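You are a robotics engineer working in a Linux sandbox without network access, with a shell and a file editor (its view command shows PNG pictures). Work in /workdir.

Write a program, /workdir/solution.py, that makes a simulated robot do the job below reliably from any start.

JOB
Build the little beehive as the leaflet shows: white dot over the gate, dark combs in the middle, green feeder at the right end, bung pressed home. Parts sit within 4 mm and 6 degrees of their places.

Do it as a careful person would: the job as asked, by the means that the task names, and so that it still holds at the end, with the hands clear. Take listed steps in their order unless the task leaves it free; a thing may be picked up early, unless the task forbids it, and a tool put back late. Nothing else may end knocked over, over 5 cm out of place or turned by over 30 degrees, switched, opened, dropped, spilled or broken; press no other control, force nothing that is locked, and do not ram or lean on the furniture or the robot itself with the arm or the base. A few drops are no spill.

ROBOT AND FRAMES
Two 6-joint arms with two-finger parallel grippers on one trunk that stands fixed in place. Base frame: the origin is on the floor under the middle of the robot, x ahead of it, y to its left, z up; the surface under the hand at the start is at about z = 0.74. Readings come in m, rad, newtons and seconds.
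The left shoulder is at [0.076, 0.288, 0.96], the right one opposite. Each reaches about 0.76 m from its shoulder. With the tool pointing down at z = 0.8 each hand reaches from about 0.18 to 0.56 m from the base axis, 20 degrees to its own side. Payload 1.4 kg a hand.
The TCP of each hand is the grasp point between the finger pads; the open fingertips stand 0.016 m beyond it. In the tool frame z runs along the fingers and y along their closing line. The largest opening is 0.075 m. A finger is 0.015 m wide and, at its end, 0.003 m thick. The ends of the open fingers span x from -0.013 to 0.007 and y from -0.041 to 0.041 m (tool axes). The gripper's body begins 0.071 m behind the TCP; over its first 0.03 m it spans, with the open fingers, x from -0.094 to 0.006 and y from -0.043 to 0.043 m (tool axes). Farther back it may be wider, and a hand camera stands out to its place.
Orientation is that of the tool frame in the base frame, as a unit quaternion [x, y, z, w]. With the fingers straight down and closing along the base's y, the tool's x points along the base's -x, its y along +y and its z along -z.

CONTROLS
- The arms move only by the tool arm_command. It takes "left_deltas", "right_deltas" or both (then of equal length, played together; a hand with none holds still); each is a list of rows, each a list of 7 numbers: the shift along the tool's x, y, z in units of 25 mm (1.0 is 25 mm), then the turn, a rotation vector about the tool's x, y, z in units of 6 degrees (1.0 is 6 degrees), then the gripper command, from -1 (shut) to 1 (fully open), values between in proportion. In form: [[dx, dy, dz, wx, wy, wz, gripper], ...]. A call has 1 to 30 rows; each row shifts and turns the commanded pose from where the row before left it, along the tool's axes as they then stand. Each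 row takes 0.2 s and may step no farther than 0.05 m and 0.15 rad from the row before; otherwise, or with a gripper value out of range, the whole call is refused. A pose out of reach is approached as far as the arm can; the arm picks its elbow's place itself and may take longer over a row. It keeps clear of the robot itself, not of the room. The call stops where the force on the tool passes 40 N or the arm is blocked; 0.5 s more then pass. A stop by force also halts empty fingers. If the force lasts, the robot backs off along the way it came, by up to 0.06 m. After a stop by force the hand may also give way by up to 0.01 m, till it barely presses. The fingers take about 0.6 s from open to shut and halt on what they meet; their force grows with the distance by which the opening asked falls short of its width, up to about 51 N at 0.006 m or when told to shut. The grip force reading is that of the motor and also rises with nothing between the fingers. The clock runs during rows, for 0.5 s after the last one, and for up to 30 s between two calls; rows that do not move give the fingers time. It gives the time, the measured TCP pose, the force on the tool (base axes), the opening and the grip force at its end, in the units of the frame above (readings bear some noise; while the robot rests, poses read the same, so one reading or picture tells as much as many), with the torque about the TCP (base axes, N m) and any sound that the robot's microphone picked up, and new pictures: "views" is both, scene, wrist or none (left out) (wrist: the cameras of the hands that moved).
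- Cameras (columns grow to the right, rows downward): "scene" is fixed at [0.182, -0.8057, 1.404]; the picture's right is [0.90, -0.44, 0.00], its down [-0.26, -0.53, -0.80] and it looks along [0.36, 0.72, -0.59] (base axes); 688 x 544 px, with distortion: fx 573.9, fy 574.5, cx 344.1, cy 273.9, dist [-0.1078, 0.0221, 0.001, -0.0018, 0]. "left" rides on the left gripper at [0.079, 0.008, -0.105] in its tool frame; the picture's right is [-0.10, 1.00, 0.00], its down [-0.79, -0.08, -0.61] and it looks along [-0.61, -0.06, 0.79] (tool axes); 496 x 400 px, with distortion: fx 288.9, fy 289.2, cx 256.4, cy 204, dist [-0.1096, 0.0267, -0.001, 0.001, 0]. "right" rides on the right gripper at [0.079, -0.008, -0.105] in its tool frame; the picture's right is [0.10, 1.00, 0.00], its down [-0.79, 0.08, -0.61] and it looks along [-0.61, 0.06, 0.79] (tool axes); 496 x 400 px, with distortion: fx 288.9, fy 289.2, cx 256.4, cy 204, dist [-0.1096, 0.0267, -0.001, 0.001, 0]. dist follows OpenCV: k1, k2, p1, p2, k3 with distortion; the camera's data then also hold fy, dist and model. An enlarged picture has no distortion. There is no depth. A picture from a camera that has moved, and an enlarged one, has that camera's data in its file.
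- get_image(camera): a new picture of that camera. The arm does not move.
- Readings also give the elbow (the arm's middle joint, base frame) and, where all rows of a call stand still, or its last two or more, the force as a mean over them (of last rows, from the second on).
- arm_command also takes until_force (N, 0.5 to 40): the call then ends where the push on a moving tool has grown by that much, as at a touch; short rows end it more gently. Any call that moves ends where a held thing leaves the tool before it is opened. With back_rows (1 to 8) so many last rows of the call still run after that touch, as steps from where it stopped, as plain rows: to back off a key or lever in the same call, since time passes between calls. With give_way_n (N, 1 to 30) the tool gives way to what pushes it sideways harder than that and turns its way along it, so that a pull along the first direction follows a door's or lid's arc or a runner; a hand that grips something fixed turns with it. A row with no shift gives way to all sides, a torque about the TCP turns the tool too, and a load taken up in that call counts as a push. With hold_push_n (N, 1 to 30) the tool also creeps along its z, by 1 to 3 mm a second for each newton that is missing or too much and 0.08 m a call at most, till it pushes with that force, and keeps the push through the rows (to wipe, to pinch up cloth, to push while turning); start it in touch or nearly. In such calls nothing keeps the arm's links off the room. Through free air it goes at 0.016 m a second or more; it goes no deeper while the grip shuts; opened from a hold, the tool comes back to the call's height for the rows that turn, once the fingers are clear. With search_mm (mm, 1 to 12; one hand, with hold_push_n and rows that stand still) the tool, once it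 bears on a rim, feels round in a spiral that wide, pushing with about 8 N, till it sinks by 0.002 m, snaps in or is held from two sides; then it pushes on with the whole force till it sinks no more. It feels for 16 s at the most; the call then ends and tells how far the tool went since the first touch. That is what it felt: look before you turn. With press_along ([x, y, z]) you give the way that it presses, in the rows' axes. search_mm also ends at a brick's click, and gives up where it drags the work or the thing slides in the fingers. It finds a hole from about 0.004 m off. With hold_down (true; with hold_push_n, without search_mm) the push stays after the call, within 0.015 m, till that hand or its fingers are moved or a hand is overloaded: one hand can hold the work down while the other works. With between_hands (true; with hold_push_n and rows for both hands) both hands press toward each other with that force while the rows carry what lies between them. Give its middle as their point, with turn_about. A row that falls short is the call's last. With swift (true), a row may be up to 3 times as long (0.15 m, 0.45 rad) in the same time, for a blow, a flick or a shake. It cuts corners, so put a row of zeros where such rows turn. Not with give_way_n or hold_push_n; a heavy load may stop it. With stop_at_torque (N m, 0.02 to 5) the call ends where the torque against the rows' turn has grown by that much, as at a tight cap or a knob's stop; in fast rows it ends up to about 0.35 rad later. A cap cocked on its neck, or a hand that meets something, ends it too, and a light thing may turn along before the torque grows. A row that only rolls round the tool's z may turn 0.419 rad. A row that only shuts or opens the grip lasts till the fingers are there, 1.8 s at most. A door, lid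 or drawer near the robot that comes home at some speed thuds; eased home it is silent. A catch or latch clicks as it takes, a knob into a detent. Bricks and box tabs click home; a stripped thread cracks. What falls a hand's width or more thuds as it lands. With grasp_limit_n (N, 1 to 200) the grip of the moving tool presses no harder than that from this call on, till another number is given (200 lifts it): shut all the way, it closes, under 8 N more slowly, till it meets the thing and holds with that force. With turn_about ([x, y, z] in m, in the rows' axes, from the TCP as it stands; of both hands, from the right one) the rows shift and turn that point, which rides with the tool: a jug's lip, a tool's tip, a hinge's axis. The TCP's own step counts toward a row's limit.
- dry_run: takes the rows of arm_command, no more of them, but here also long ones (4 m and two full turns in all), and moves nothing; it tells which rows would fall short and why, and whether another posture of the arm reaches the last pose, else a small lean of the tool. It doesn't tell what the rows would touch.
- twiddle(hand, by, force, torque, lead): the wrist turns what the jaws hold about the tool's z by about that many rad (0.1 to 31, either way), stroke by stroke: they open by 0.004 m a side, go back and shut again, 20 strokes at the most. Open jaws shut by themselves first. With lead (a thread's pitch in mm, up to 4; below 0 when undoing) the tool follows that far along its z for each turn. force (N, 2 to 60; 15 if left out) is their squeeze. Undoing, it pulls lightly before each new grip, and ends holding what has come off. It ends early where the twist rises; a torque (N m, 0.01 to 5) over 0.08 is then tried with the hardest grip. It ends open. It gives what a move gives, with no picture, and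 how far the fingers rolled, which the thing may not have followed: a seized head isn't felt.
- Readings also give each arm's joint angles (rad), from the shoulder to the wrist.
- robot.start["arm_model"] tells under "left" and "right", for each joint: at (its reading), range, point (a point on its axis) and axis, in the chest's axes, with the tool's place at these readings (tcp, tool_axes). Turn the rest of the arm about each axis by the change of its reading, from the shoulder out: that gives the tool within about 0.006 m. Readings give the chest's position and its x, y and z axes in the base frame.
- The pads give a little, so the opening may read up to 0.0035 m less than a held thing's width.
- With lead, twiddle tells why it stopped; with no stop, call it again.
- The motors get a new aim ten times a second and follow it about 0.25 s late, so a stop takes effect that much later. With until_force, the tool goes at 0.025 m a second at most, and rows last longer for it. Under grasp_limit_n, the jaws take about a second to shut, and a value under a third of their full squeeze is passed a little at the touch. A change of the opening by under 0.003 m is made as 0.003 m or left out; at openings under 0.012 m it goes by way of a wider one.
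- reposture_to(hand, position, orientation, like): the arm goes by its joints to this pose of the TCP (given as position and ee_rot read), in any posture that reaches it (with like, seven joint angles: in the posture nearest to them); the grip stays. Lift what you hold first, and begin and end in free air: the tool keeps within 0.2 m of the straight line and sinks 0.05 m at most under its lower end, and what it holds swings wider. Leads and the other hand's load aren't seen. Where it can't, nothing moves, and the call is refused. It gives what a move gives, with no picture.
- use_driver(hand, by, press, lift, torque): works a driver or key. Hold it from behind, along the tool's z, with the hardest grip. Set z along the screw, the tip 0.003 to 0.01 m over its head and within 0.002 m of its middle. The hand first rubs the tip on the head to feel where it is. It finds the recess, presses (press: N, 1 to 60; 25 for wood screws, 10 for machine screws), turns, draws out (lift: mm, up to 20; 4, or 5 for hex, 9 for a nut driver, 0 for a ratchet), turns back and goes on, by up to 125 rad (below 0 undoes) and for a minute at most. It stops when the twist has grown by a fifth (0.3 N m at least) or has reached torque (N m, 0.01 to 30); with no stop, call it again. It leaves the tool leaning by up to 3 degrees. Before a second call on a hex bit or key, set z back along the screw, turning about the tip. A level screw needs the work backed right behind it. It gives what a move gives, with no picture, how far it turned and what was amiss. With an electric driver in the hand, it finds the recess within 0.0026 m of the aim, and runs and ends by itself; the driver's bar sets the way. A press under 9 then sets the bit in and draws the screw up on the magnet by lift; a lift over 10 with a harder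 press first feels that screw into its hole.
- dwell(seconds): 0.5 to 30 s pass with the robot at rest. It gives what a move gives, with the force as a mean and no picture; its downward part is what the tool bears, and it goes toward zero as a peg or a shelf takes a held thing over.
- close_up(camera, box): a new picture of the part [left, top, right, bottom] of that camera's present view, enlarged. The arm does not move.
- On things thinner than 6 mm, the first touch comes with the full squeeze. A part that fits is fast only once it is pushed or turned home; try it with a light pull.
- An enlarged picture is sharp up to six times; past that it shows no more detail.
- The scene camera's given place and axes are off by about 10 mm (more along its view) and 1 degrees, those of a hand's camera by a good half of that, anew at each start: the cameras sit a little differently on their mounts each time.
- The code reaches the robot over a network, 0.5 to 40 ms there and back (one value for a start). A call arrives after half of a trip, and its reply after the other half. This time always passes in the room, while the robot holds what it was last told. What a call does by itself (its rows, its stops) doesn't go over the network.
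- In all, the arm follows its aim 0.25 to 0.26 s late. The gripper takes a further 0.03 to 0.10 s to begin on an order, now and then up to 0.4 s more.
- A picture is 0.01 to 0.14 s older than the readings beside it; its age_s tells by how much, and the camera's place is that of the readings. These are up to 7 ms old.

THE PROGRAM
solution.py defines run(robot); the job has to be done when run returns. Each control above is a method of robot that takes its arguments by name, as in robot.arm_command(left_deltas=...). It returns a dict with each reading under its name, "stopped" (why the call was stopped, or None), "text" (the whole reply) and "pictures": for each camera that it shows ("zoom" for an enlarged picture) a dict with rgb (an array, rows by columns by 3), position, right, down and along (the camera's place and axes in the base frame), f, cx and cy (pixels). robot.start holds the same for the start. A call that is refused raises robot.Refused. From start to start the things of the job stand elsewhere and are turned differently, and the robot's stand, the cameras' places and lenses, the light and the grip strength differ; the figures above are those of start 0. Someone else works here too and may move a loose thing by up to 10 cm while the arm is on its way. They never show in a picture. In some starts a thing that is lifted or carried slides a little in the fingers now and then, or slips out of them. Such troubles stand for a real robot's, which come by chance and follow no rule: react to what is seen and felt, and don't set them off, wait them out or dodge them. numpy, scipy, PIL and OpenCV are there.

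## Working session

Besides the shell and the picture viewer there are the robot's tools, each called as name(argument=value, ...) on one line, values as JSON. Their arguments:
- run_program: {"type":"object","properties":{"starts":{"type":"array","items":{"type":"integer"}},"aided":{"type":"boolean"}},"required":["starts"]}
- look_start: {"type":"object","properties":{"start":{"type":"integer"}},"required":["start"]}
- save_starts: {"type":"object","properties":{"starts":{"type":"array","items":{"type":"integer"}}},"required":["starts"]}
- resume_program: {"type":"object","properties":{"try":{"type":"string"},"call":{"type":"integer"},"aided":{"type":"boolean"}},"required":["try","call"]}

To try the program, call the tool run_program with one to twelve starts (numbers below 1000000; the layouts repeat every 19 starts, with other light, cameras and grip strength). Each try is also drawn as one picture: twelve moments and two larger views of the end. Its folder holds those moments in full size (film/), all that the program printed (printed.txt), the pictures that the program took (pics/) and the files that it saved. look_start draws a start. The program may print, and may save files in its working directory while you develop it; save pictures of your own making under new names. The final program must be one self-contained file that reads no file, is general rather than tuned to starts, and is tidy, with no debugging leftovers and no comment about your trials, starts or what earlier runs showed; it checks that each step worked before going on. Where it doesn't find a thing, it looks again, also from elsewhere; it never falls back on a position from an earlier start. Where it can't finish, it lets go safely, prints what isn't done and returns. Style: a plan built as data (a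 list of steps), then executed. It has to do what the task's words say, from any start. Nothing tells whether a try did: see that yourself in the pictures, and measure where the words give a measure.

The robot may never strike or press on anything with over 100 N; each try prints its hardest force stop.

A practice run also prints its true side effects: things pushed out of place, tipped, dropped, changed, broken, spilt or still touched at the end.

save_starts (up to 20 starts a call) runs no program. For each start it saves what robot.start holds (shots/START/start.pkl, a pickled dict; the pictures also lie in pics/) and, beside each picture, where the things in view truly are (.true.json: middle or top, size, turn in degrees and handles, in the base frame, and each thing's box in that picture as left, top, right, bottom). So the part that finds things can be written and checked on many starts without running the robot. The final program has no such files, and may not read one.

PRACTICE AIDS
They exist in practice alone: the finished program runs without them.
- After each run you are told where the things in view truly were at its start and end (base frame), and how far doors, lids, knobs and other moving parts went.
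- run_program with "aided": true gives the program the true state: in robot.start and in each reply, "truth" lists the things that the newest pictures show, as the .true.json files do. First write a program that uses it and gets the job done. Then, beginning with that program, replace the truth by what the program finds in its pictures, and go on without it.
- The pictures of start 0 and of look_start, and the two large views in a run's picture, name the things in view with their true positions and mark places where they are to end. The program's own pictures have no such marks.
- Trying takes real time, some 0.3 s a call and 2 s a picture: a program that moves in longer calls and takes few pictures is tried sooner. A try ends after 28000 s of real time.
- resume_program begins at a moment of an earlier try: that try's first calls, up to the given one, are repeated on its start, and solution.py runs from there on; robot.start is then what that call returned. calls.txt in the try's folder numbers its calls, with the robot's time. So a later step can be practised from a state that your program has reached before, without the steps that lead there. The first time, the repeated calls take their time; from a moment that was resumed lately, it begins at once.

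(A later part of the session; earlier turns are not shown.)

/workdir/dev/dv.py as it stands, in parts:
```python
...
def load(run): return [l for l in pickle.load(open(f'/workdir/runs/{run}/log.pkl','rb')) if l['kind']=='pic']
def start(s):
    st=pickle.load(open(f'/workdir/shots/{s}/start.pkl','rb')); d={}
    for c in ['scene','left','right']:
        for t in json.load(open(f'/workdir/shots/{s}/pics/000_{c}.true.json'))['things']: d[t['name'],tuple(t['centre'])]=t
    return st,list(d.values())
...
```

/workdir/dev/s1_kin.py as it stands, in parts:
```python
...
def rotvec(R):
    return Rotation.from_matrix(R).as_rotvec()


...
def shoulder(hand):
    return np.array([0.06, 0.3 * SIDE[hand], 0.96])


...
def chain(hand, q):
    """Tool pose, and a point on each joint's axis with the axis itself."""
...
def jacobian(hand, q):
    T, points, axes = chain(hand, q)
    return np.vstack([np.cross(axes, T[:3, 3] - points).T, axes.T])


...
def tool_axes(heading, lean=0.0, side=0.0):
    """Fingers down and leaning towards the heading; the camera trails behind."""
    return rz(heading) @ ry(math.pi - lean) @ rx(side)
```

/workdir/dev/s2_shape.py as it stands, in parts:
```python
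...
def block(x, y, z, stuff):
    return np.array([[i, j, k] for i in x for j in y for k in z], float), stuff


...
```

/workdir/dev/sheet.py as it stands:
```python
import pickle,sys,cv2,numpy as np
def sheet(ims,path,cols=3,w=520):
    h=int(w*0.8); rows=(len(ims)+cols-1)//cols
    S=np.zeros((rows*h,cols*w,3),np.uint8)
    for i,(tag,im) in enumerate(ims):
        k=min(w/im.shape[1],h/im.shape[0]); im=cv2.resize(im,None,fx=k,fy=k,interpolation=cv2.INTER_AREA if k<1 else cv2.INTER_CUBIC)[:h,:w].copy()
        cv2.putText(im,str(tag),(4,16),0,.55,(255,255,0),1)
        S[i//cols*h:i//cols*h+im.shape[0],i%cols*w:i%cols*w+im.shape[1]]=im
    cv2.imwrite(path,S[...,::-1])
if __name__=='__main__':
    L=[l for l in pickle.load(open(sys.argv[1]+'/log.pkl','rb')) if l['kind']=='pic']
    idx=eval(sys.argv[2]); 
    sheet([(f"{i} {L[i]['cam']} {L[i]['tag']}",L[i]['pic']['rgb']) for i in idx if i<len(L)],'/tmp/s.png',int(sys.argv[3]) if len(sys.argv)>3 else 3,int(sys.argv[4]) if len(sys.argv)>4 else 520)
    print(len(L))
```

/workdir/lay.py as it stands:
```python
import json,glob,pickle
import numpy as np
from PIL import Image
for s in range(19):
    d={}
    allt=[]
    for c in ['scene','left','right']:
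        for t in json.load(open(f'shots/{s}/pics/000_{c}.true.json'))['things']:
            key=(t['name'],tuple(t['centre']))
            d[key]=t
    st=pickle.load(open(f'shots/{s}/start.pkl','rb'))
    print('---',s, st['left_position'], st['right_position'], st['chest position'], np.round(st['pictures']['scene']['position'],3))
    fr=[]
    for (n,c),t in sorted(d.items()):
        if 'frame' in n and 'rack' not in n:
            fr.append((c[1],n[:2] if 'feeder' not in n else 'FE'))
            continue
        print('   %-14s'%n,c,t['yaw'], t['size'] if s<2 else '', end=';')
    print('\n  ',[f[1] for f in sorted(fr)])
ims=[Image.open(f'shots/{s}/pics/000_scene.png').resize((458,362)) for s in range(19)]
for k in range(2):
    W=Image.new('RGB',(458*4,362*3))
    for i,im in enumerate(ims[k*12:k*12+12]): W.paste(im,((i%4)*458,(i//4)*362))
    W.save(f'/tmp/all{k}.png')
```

```bash
cd /workdir/dev; cat t7.py; echo ------; cat t8.py; ls /tmp/*.pkl
```

```text
from dv import *
S={}; ims=[]
for s in range(19):
    st,tr=start(s); B=truebodies(tr); p=st['pictures']['scene']
    cam=Body('scene',None,campose(p)); v=View(p,cam); occ=[]
    for h in SIDE:
        hand,f,c=handbodies(h,st); occ+=[hand]+f
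        _,pts,ax=chain(h,joints_of(h,st[h+'_joint angles']))
        for a,b in zip(pts[1:4],pts[2:5]):
            z=unit(b-a); occ.append(Body('l',link_shape(np.linalg.norm(b-a),48),pose(a,np.c_[np.cross(ax[1],z),ax[1],z])))
    free={cam:spread(10,1)}; free.update({b:spread((.5,.5,.3),(.05,.05,.4)) for b in B})
    F=Fit([v],B,B+occ,free); coarse(F,cam,24); F.refine(6)
    print(s,twist(campose(p),cam.T)*[1e3,1e3,1e3,57.3,57.3,57.3],np.round(F.quality(),2))
    ims.append((s,overlay(v,F.edges)))
    uv=np.stack(np.meshgrid(np.arange(4,684,2.),np.arange(4,540,2.)),-1); sh=uv.shape[:2]
    t,stuff,n,who=cast(cam.T[:3,3],v.rays(uv.reshape(-1,2)),B+occ)
    r=v.rays(uv.reshape(-1,2)); P=cam.T[:3,3]+r*((.74-cam.T[2,3])/r[:,2])[:,None]
    c=np.array([b.T[:3,3] for b in B]); tab=(who<0)&(P[:,0]>c[:,0].min())&(P[:,0]<c[:,0].max())&(P[:,1]>c[:,1].min())&(P[:,1]<c[:,1].max()); stuff[tab]=TABLE
    lab=(stuff*2+(n[:,2]>.7)).reshape(sh).astype(np.uint8); ok=cv2.erode(lab,np.ones((3,3)))==cv2.dilate(lab,np.ones((3,3)))
    col=sample(v.soft,uv)
    for k in np.unique(lab[ok]): S.setdefault(k,[]).append(col[ok&(lab==k)])
names='ANY, TABLE, PINE, BLUE, YELLOW, RED, GREEN, DARK, TEAK, WHITE, BLACK, WAX, CORK'.split(', ')
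for k in sorted(S):
    C=np.log(np.vstack(S[k])+12); f=np.c_[C[:,0]-C[:,1],C[:,2]-C[:,1],np.vstack(S[k]).max(1)]
    print(names[k//2],k%2,len(C),*[np.percentile(f[:,i],[2,16,50,84,98]) for i in range(3)])
sheet([ims[i] for i in (3,4,9)],'/tmp/s.png',3,640)
------
from dv import *
from scipy.optimize import least_squares
TAB=Body('table',Shape([block((250,950),(-700,750),(700,740),TABLE)],.05),np.eye(4))
for run,s in (('006_start11',11),('006_start1',1)):
    st,tr=start(s); L=load(run); h='left'
    hand,f,cam=handbodies(h,st); v=View(st['pictures'][h],cam)
    views=[v]+[View(l['pic'],cam) for l in L[::8]]
    F=Fit(views,f,f+[hand],{cam:spread(5,.35)}).refine(25); mount=cam.local.copy(); print('mount',twist(pose(CAMP[h],CAMR[h]),mount)*[1e3,1e3,1e3,57.3,57.3,57.3],F.quality())
    B=truebodies(tr); box=[b for b in B if b.name=='hive box']; D=[]
    for l in L:
        hand,f,cam=handbodies(h,l['r']); cam.local=mount; T0=hand.local.copy(); v=View(l['pic'],cam)
        F=Fit([v],box,B+f+[hand,TAB],{hand:spread(15,4)}); coarse(F,hand,40); F.refine(8)
        q=ik(h,T0)[0]; e=np.r_[(hand.T[:3,3]-T0[:3,3])*1e3,np.degrees(rotvec(hand.T[:3,:3]@T0[:3,:3].T))]
        D.append((q,hand.T.copy(),l['tag'],ik(h,l['cmd'][h])[0]-q))
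        if l['tag']!='rand' or len(D)%2: print(l['tag'],e,(ik(h,hand.T)[0]-q)*1e3,np.round(F.quality()[0],2), np.round(q,2) if l['tag']=='rand' else '')
    pickle.dump(D,open(f'/tmp/arm{s}.pkl','wb'))
/tmp/arm1.pkl
/tmp/arm11.pkl
/tmp/floorcams.pkl
```

```bash
cd /workdir/dev; cat > t9.py <<'E'
from dv import *
for s in (11,1):
    D=pickle.load(open(f'/tmp/arm{s}.pkl','rb')); h='left'
    Y=[];A={k:[] for k in('tool','joint','base','back','sag')}
    for q,T,tag,dq in D:
        T0=fk(h,q); J=jacobian(h,q); R=T0[:3,:3]
        Y.append(np.r_[T[:3,3]-T0[:3,3],rotvec(T[:3,:3]@R.T)])
        A['tool'].append(np.block([[R,0*R],[0*R,R]])); A['joint'].append(J)
        p=T0[:3,3]-shoulder(h); K=np.cross(np.eye(3),p).T
        A['base'].append(np.block([[np.eye(3),K],[0*R,np.eye(3)]]))
        A['back'].append(J*np.sign(dq))
        _,P,ax=chain(h,q); ms=[((P[1]+P[2])/2,1.5),((P[2]+P[3])/2,1.2),(P[4],.7),((P[4]+T0[:3,3])/2,.8)]
        first=[0,0,1,2,3,3]
        tau=np.array([sum(np.cross(c-P[j],[0,0,-9.8*m])@ax[j] for c,m in ms[first[j]:]) for j in range(6)])
        A['sag'].append((J*tau)[:,1:4])
    Y=np.array(Y); W=np.r_[1e3,1e3,1e3,200,200,200]
    for use in (['tool'],['joint'],['joint','base'],['joint','sag'],['tool','joint'],['tool','joint','sag'],['tool','joint','back'],['tool','joint','base']):
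        M=np.concatenate([np.array(A[k]) for k in use],2); Mw=(M*W[None,:,None]).reshape(-1,M.shape[2]); y=(Y*W).ravel()
        x=np.linalg.solve(Mw.T@Mw+np.eye(Mw.shape[1])*1/.05**2,Mw.T@y); r=Y-M@x
        print(s,use,'rms',np.sqrt((r**2).mean(0))*[1e3,1e3,1e3,57.3,57.3,57.3]); print('     ',np.round(x*1e3,1))
E
python3 t9.py
```

```text
11 ['tool'] rms [1.65 3.06 1.68 1.67 0.9  0.14]
      [ 2.2  0.   3.3  4.1 49.1 20.2]
11 ['joint'] rms [1.95 2.41 2.89 0.14 0.23 0.15]
      [ -0.8  41.9 -53.3  66.5   4.1  18.7]
11 ['joint', 'base'] rms [0.49 0.9  0.6  0.11 0.1  0.14]
      [-2.2 -0.7  7.  54.7  0.9 16.9 12.5  2.6  0.3 -2.6 -2.2 -2.2]
11 ['joint', 'sag'] rms [1.47 2.52 1.05 0.14 0.35 0.15]
      [  -0.4   64.9 -173.2   75.9    4.9   19.4   -2.1   19.9  -10.1]
11 ['tool', 'joint'] rms [1.14 0.97 2.06 0.23 0.15 0.14]
      [-7.2  0.3 -2.   2.5  5.8  9.2 -1.5 20.9 -4.5 35.7  1.8  9.2]
11 ['tool', 'joint', 'sag'] rms [1.07 0.88 0.96 0.14 0.23 0.15]
      [  -6.8    0.1   -2.9    0.7    0.9    9.8   -0.2   45.9 -108.1   50.4    4.2    9.8   -1.7   16.3  -15.1]
11 ['tool', 'joint', 'back'] rms [1.05 0.89 1.83 0.21 0.19 0.1 ]
      [ -6.5   0.1  -1.5   3.    5.1   9.5  -1.3  23.2 -10.9  40.4   1.5   9.5  -0.8  -1.6   1.   -0.9   0.3  -1.5]
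11 ['tool', 'joint', 'base'] rms [0.35 0.76 0.57 0.1  0.09 0.14]
      [ -2.4   1.2  -1.8   0.1   3.5  10.1  -0.6   8.6   8.9  50.1   0.8  10.1  11.    0.2  -2.5  -2.6 -12.   -0.6]
1 ['tool'] rms [0.74 2.05 2.07 1.81 1.14 0.19]
      [ -1.3   1.7  -8.3 -12.6 -48.3  54.1]
1 ['joint'] rms [2.04 2.83 3.88 0.28 0.21 0.11]
      [ -9.5 -55.1  52.4 -53.1 -19.4  46.8]
1 ['joint', 'base'] rms [0.36 0.71 0.28 0.11 0.09 0.09]
      [ -2.5 -12.6  -3.8 -59.7 -19.5  50.7 -16.5  -3.1   5.2  -2.3  16.4  -2.5]
1 ['joint', 'sag'] rms [1.72 2.94 1.06 0.28 0.34 0.1 ]
      [ -9.9 -90.3 200.9 -71.5 -20.3  46.1   3.5 -25.   29.3]
1 ['tool', 'joint'] rms [1.53 1.49 3.08 0.32 0.18 0.11]
      [  6.    1.9  -2.1  -4.3  -2.7  23.2  -9.4 -33.5  20.8 -41.7 -16.   23.2]
1 ['tool', 'joint', 'sag'] rms [1.48 1.39 1.1  0.15 0.29 0.1 ]
      [  5.8   2.1   0.2  -2.    4.5  22.2 -11.4 -73.2 159.9 -59.8 -19.3  22.3   3.  -22.4  25.1]
1 ['tool', 'joint', 'back'] rms [1.59 1.42 2.89 0.31 0.23 0.1 ]
      [  5.1   1.9  -2.9  -4.4  -4.2  23.3  -9.3 -34.1  24.7 -44.8 -15.3  23.4  -0.2   0.3  -2.1   0.1  -2.1  -0.3]
1 ['tool', 'joint', 'base'] rms [0.29 0.62 0.28 0.09 0.08 0.09]
      [ -1.9   1.6  -1.9   0.1   5.   26.7  -1.3  -1.8  -4.5 -61.3 -19.5  26.7 -17.6  -4.8   1.3  -2.1   3.4  -1.3]
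```

```bash
cd /workdir; python3 - <<'E'
import json,glob
for s in range(19):
    for c in ['scene','left','right']:
        for t in json.load(open(f'shots/{s}/pics/000_{c}.true.json'))['things']:
            if not any(k in t['name'] for k in ('hive','frame','gate','crown','bung')): print(s,c,t)
E
grep -h -i leaflet runs/*/printed.txt | head; python3 lay.py >/dev/null
```

```text
(no output)
```

View /tmp/all0.png

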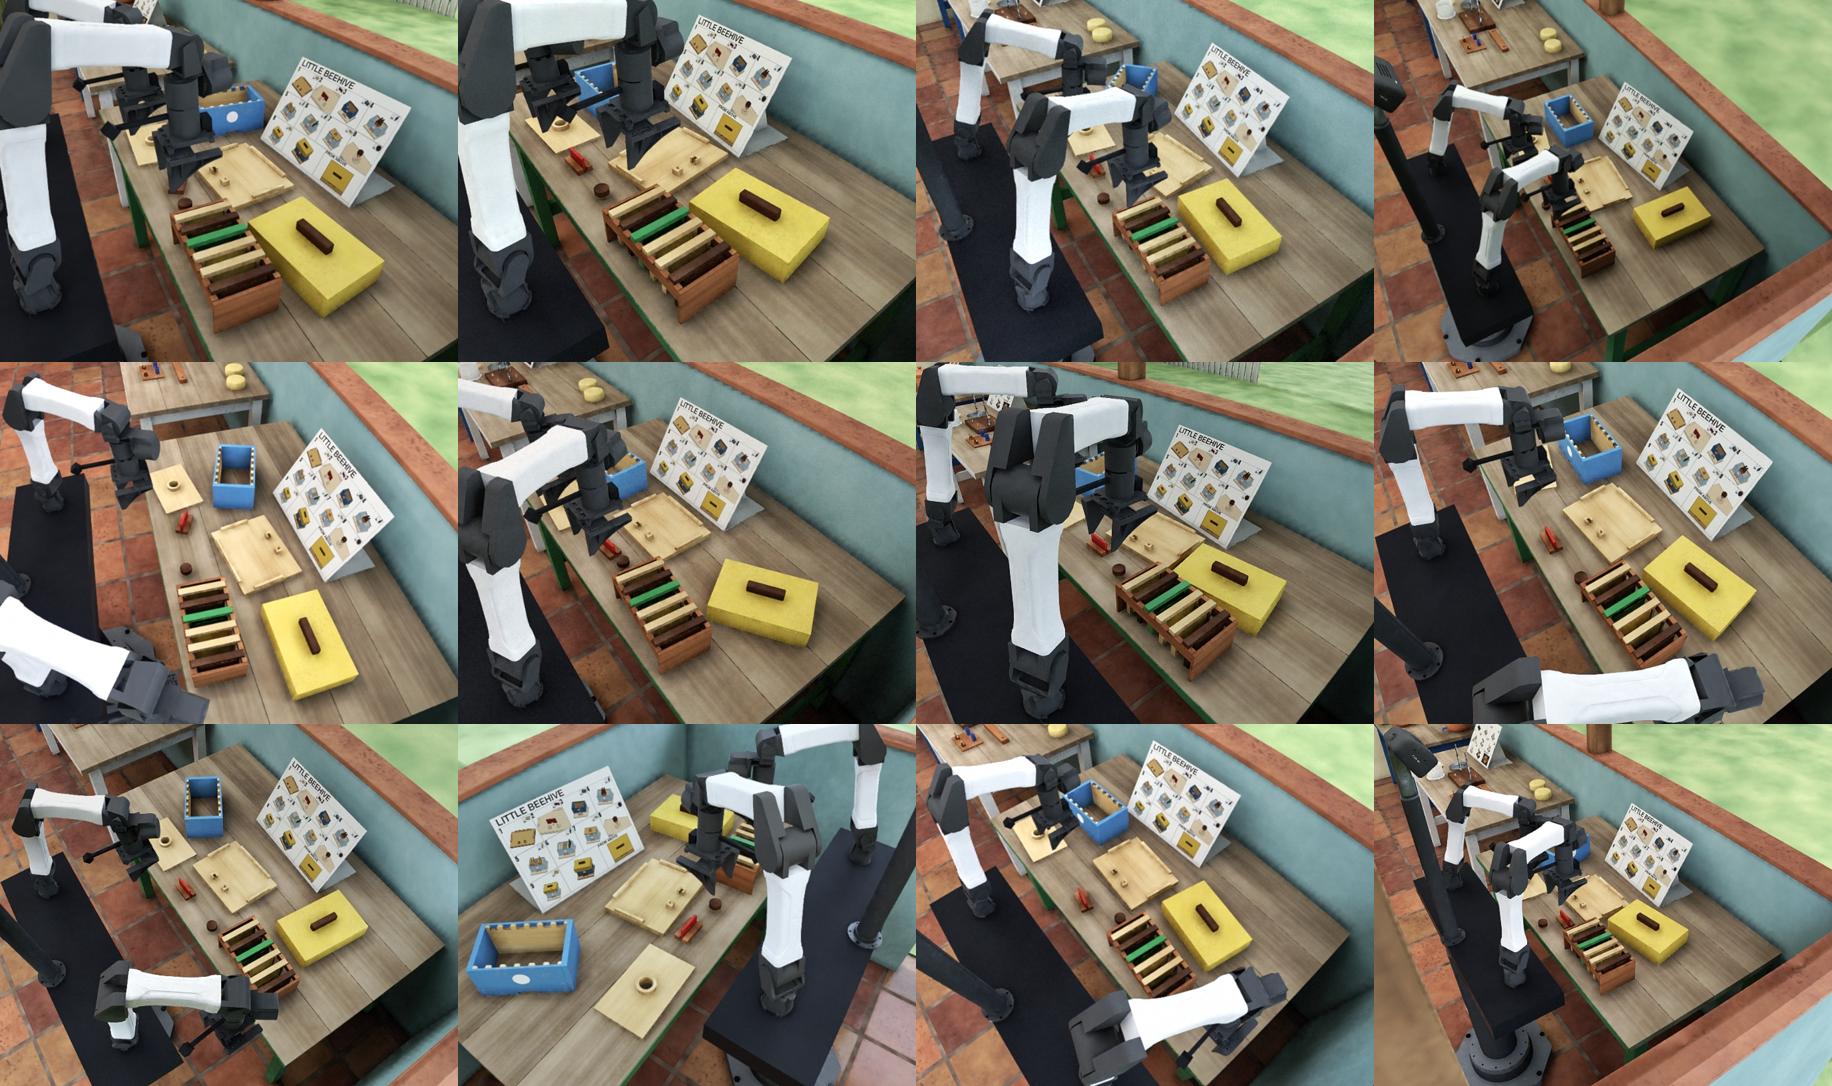

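```bash
cd /workdir/dev; cat > /tmp/r2.py <<'E'
import sys; sys.path.insert(0,'/workdir/dev')
from dv import *
def minlean(hand,P,head,m=0.08):
    # P (...,3), head (...) -> least lean that reaches
    best=np.full(P.shape[:-1],99.)
    for l in range(85,-1,-5):
        T=np.zeros(P.shape[:-1]+(4,4)); c,s=np.cos(head),np.sin(head)
        Z=np.zeros(head.shape+(3,3)); Z[...,0,0]=c;Z[...,0,1]=-s;Z[...,1,0]=s;Z[...,1,1]=c;Z[...,2,2]=1
        T[...,:3,:3]=Z@tool_axes(0,math.radians(l)); T[...,:3,3]=P
        best[ik(hand,T)[1]>m]=l
    return best
def rect(x,y,yaw,a,b): return (x,y,yaw,a,b)
def sep(X,Y,W,a,b,o):
    x,y,w,c,d=o; out=np.full(X.shape,-9.)
    for ang in (W,W+math.pi/2,w+0*W,w+math.pi/2+0*W):
        u=np.abs((X-x)*np.cos(ang)+(Y-y)*np.sin(ang))-a*abs(np.cos(ang-W))-b*abs(np.sin(ang-W))-c*abs(np.cos(ang-w))-d*abs(np.sin(ang-w))
        out=np.maximum(out,u)
    return out
for s in range(19):
    st,tr=start(s); t={k['name']:k for k in tr}
    X,Y,W=np.meshgrid(np.arange(.42,.74,.01),np.arange(-.12,.25,.01),np.radians(np.arange(-180,0,5)),indexing='ij')
    for drop in (['cork bung'],['cork bung','hive roof']):
      ok=np.ones(X.shape,bool)
      for n in ('frame rack','gate block','crown board','hive box','hive roof','cork bung'):
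        if n in t and n not in drop: ok&=sep(X,Y,W,.131,.103,(*t[n]['centre'][:2],math.radians(t[n]['yaw']),t[n]['size'][0]/2,t[n]['size'][1]/2))>.008
      x,y,w=X[ok],Y[ok],W[ok]; ex=np.c_[np.cos(w),np.sin(w),0*w]; ey=np.c_[-np.sin(w),np.cos(w),0*w]; C=np.c_[x,y,0*x]+.017*ey
      fr=np.max([np.min([minlean('right',C+sx*.085*ex-sg*.035*ey+[0,0,.965],w+sg*math.pi/2) for sg in(1,-1)],0) for sx in(1,-1)],0)
      ro=np.min([minlean('right',C-sg*.015*ex+[0,0,.975],w+(0 if sg>0 else math.pi)) for sg in(1,-1)],0)
      k=np.argmin(np.maximum(fr,ro)+.01*(fr+ro)); k2=np.argmin(fr)
      print(s,t['hive floor']['centre'][:2],t['hive floor']['yaw'],'-> %.2f %.2f %4.0f frames %d roof %d'%(x[k],y[k],math.degrees(w[k]),fr[k],ro[k]),'| frames alone %d'%fr[k2],end='  || ')
    print()
E
python3 /tmp/r2.py
```

```text
0 [0.608, 0.014] -86.0 -> 0.56 -0.05  -30 frames 50 roof 55 | frames alone 40  || 0 [0.608, 0.014] -86.0 -> 0.55 -0.07  -30 frames 45 roof 45 | frames alone 30  || 
1 [0.567, -0.016] 9.0 -> 0.42 -0.05   -5 frames 25 roof 10 | frames alone 15  || 1 [0.567, -0.016] 9.0 -> 0.42 -0.05   -5 frames 25 roof 10 | frames alone 15  || 
2 [0.616, 0.057] -80.0 -> 0.42 -0.01  -10 frames 25 roof 20 | frames alone 25  || 2 [0.616, 0.057] -80.0 -> 0.42 -0.01  -10 frames 25 roof 20 | frames alone 25  || 
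3 [0.652, 0.007] -95.0 -> 0.62 -0.02  -30 frames 65 roof 75 | frames alone 40  || 3 [0.652, 0.007] -95.0 -> 0.62 -0.02  -30 frames 65 roof 75 | frames alone 40  || 
4 [0.67, 0.003] 98.0 -> 0.42 0.03  -10 frames 30 roof 25 | frames alone 30  || 4 [0.67, 0.003] 98.0 -> 0.42 0.03  -10 frames 30 roof 25 | frames alone 30  || 
5 [0.615, 0.051] -88.0 -> 0.58 -0.04  -25 frames 60 roof 55 | frames alone 35  || 5 [0.615, 0.051] -88.0 -> 0.58 -0.04  -25 frames 60 roof 55 | frames alone 35  || 
6 [0.616, 0.041] -83.0 -> 0.58 0.03  -95 frames 70 roof 70 | frames alone 55  || 6 [0.616, 0.041] -83.0 -> 0.56 -0.05  -30 frames 50 roof 55 | frames alone 30  || 
7 [0.581, 0.208] -84.0 -> 0.54 0.14  -10 frames 80 roof 80 | frames alone 60  || 7 [0.581, 0.208] -84.0 -> 0.53 0.13  -10 frames 75 roof 75 | frames alone 45  || 
8 [0.664, 0.054] -88.0 -> 0.61 -0.04  -30 frames 65 roof 70 | frames alone 50  || 8 [0.664, 0.054] -88.0 -> 0.61 -0.04  -30 frames 65 roof 70 | frames alone 50  || 
9 [0.539, 0.1] -85.0 -> 0.52 0.03  -20 frames 50 roof 55 | frames alone 30  || 9 [0.539, 0.1] -85.0 -> 0.52 0.03  -20 frames 50 roof 55 | frames alone 30  || 
10 [0.558, 0.176] -94.0 -> 0.51 0.11  -10 frames 65 roof 65 | frames alone 55  || 10 [0.558, 0.176] -94.0 -> 0.56 -0.12 -100 frames 40 roof 50 | frames alone 35  || 
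11 [0.55, 0.019] -89.0 -> 0.52 -0.01  -90 frames 45 roof 50 | frames alone 30  || 11 [0.55, 0.019] -89.0 -> 0.52 -0.03  -95 frames 45 roof 45 | frames alone 25  || 
12 [0.657, 0.002] 87.0 -> 0.62 -0.06 -105 frames 65 roof 65 | frames alone 45  || 12 [0.657, 0.002] 87.0 -> 0.62 -0.06 -105 frames 65 roof 65 | frames alone 45  || 
13 [0.6, -0.007] -16.0 -> 0.53 -0.07 -105 frames 45 roof 35 | frames alone 30  || 13 [0.6, -0.007] -16.0 -> 0.53 -0.07 -105 frames 45 roof 35 | frames alone 30  || 
14 [0.547, 0.054] -86.0 -> 0.51 0.01  -95 frames 50 roof 45 | frames alone 40  || 14 [0.547, 0.054] -86.0 -> 0.51 -0.06  -30 frames 35 roof 40 | frames alone 20  || 
15 [0.601, 0.065] 167.0 -> 0.51 0.03  -90 frames 50 roof 50 | frames alone 40  || 15 [0.601, 0.065] 167.0 -> 0.50 -0.03  -95 frames 40 roof 35 | frames alone 35  || 
16 [0.697, 0.105] -96.0 -> 0.65 -0.02  -25 frames 85 roof 75 | frames alone 20  || 16 [0.697, 0.105] -96.0 -> 0.65 -0.02  -25 frames 85 roof 75 | frames alone 20  || 
17 [0.674, 0.001] 85.0 -> 0.42 -0.05   -5 frames 25 roof 10 | frames alone 25  || 17 [0.674, 0.001] 85.0 -> 0.42 -0.05   -5 frames 25 roof 10 | frames alone 25  || 
18 [0.647, -0.008] 167.0 -> 0.57 -0.04 -100 frames 55 roof 55 | frames alone 35  || 18 [0.647, -0.008] 167.0 -> 0.57 -0.04 -100 frames 55 roof 55 | frames alone 35  || 
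```

```bash
cd /workdir/dev; cat >> /tmp/r2.py <<'E'
E
python3 - <<'E'
src=open('/tmp/r2.py').read().split('for s in range(19):')[0]
exec(src)
def need(x,y,w):
      ex=np.c_[np.cos(w),np.sin(w),0*w]; ey=np.c_[-np.sin(w),np.cos(w),0*w]; C=np.c_[x,y,0*x]+.017*ey
      fr=np.max([np.min([minlean('right',C+sx*.085*ex-sg*.025*ey+[0,0,.965],w+sg*math.pi/2) for sg in(1,-1)],0) for sx in(1,-1)],0)
      ro=[np.min([minlean(h,C-sg*.01*ex+[0,0,.975],w+(0 if sg>0 else math.pi)) for sg in(1,-1)],0) for h in SIDE]
      G=C-.085*ey
      ga=np.min([minlean(h,G+[0,0,.815],w+a) for a in(0,math.pi) for h in SIDE],0)
      bo=np.min([minlean('left',C+d+[0,0,.9],w+a) for d,aa in((.111*ex,.5),(-.111*ex,.5),(.066*ey,0),(-.066*ey,0)) for a in(aa*math.pi,(aa+1)*math.pi)],0)
      cr=minlean('left',C+[0,0,.9],np.arctan2(C[:,1]-.3,C[:,0]-.06))
      return fr,ro[0],ro[1],ga,bo,cr
for s in range(19):
    st,tr=start(s); t={k['name']:k for k in tr}
    X,Y,W=np.meshgrid(np.arange(.42,.74,.01),np.arange(-.12,.25,.01),np.radians(np.arange(-180,180,5)),indexing='ij')
    ok=X>t['frame rack']['centre'][0]+.06
    for n in ('frame rack','gate block','crown board','hive box','hive roof','cork bung'):
        if n in t: ok&=sep(X,Y,W,.131,.103,(*t[n]['centre'][:2],math.radians(t[n]['yaw']),t[n]['size'][0]/2,t[n]['size'][1]/2))>.01
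    f=t['hive floor']; x,y,w=np.r_[f['centre'][0],X[ok]],np.r_[f['centre'][1],Y[ok]],np.r_[math.radians(f['yaw']),W[ok]]
    N=np.array(need(x,y,w)); c=np.maximum(np.maximum(N[0],N[1]),N[3:].max(0))+.01*N[[0,1,3,4,5]].sum(0); k=np.argmin(c)
    print(s,f['centre'][:2],f['yaw'],N[:,0].astype(int),'-> %.2f %.2f %4.0f'%(x[k],y[k],math.degrees(w[k])),N[:,k].astype(int))
print('frames roofL roofR gate box crown')
E
```

```text
0 [0.608, 0.014] -86.0 [65 80 99 30 35 40] -> 0.60 0.07  120 [45 40 99 45 10 30]
1 [0.567, -0.016] 9.0 [99 45 40 20 15 30] -> 0.51 -0.00  135 [25 25 99 20  0 20]
2 [0.616, 0.057] -80.0 [70 70 99 25 30 40] -> 0.55 0.03  135 [35 30 99 25  0 25]
3 [0.652, 0.007] -95.0 [80 99 99 50 45 55] -> 0.61 -0.03  -50 [50 50 99 35 40 45]
4 [0.67, 0.003] 98.0 [60 80 99 99 40 50] -> 0.58 0.05  130 [40 35 99 35  0 30]
5 [0.615, 0.051] -88.0 [75 85 99 25 30 40] -> 0.60 0.06  120 [45 40 99 45 10 30]
6 [0.616, 0.041] -83.0 [70 75 99 25 30 40] -> 0.63 0.10  120 [55 45 99 55 15 35]
7 [0.581, 0.208] -84.0 [99 99 99  0  0 25] -> 0.55 0.16  145 [55 20 99 15  0 15]
8 [0.664, 0.054] -88.0 [99 99 99 50 45 50] -> 0.62 -0.02  135 [50 50 99 50 40 45]
9 [0.539, 0.1] -85.0 [70 45 75  0  5 20] -> 0.53 0.02  115 [30 30 99 30  0 20]
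10 [0.558, 0.176] -94.0 [99 99 80  0  0 20] -> 0.52 0.15  150 [50 15 99  5  0 10]
11 [0.55, 0.019] -89.0 [55 60 65  5 20 30] -> 0.52 0.03  125 [25 25 99 25  0 20]
12 [0.657, 0.002] 87.0 [70 99 85 99 40 45] -> 0.60 0.08  125 [45 40 99 40 10 30]
13 [0.6, -0.007] -16.0 [80 45 60 25 25 40] -> 0.54 0.03  120 [30 30 99 30  0 20]
14 [0.547, 0.054] -86.0 [60 55 70  0 15 25] -> 0.57 0.04  125 [35 35 99 35  5 25]
15 [0.601, 0.065] 167.0 [85 40 65 25  0 35] -> 0.55 0.05  120 [35 30 99 30  0 20]
16 [0.697, 0.105] -96.0 [99 99 99 99 50 55] -> 0.67 0.01  -60 [60 70 99 45 45 55]
17 [0.674, 0.001] 85.0 [75 99 85 99 45 50] -> 0.63 -0.02  140 [55 50 85 50 45 45]
18 [0.647, -0.008] 167.0 [99 55 60 40 50 50] -> 0.57 0.06  120 [40 35 99 35  5 25]
frames roofL roofR gate box crown
```

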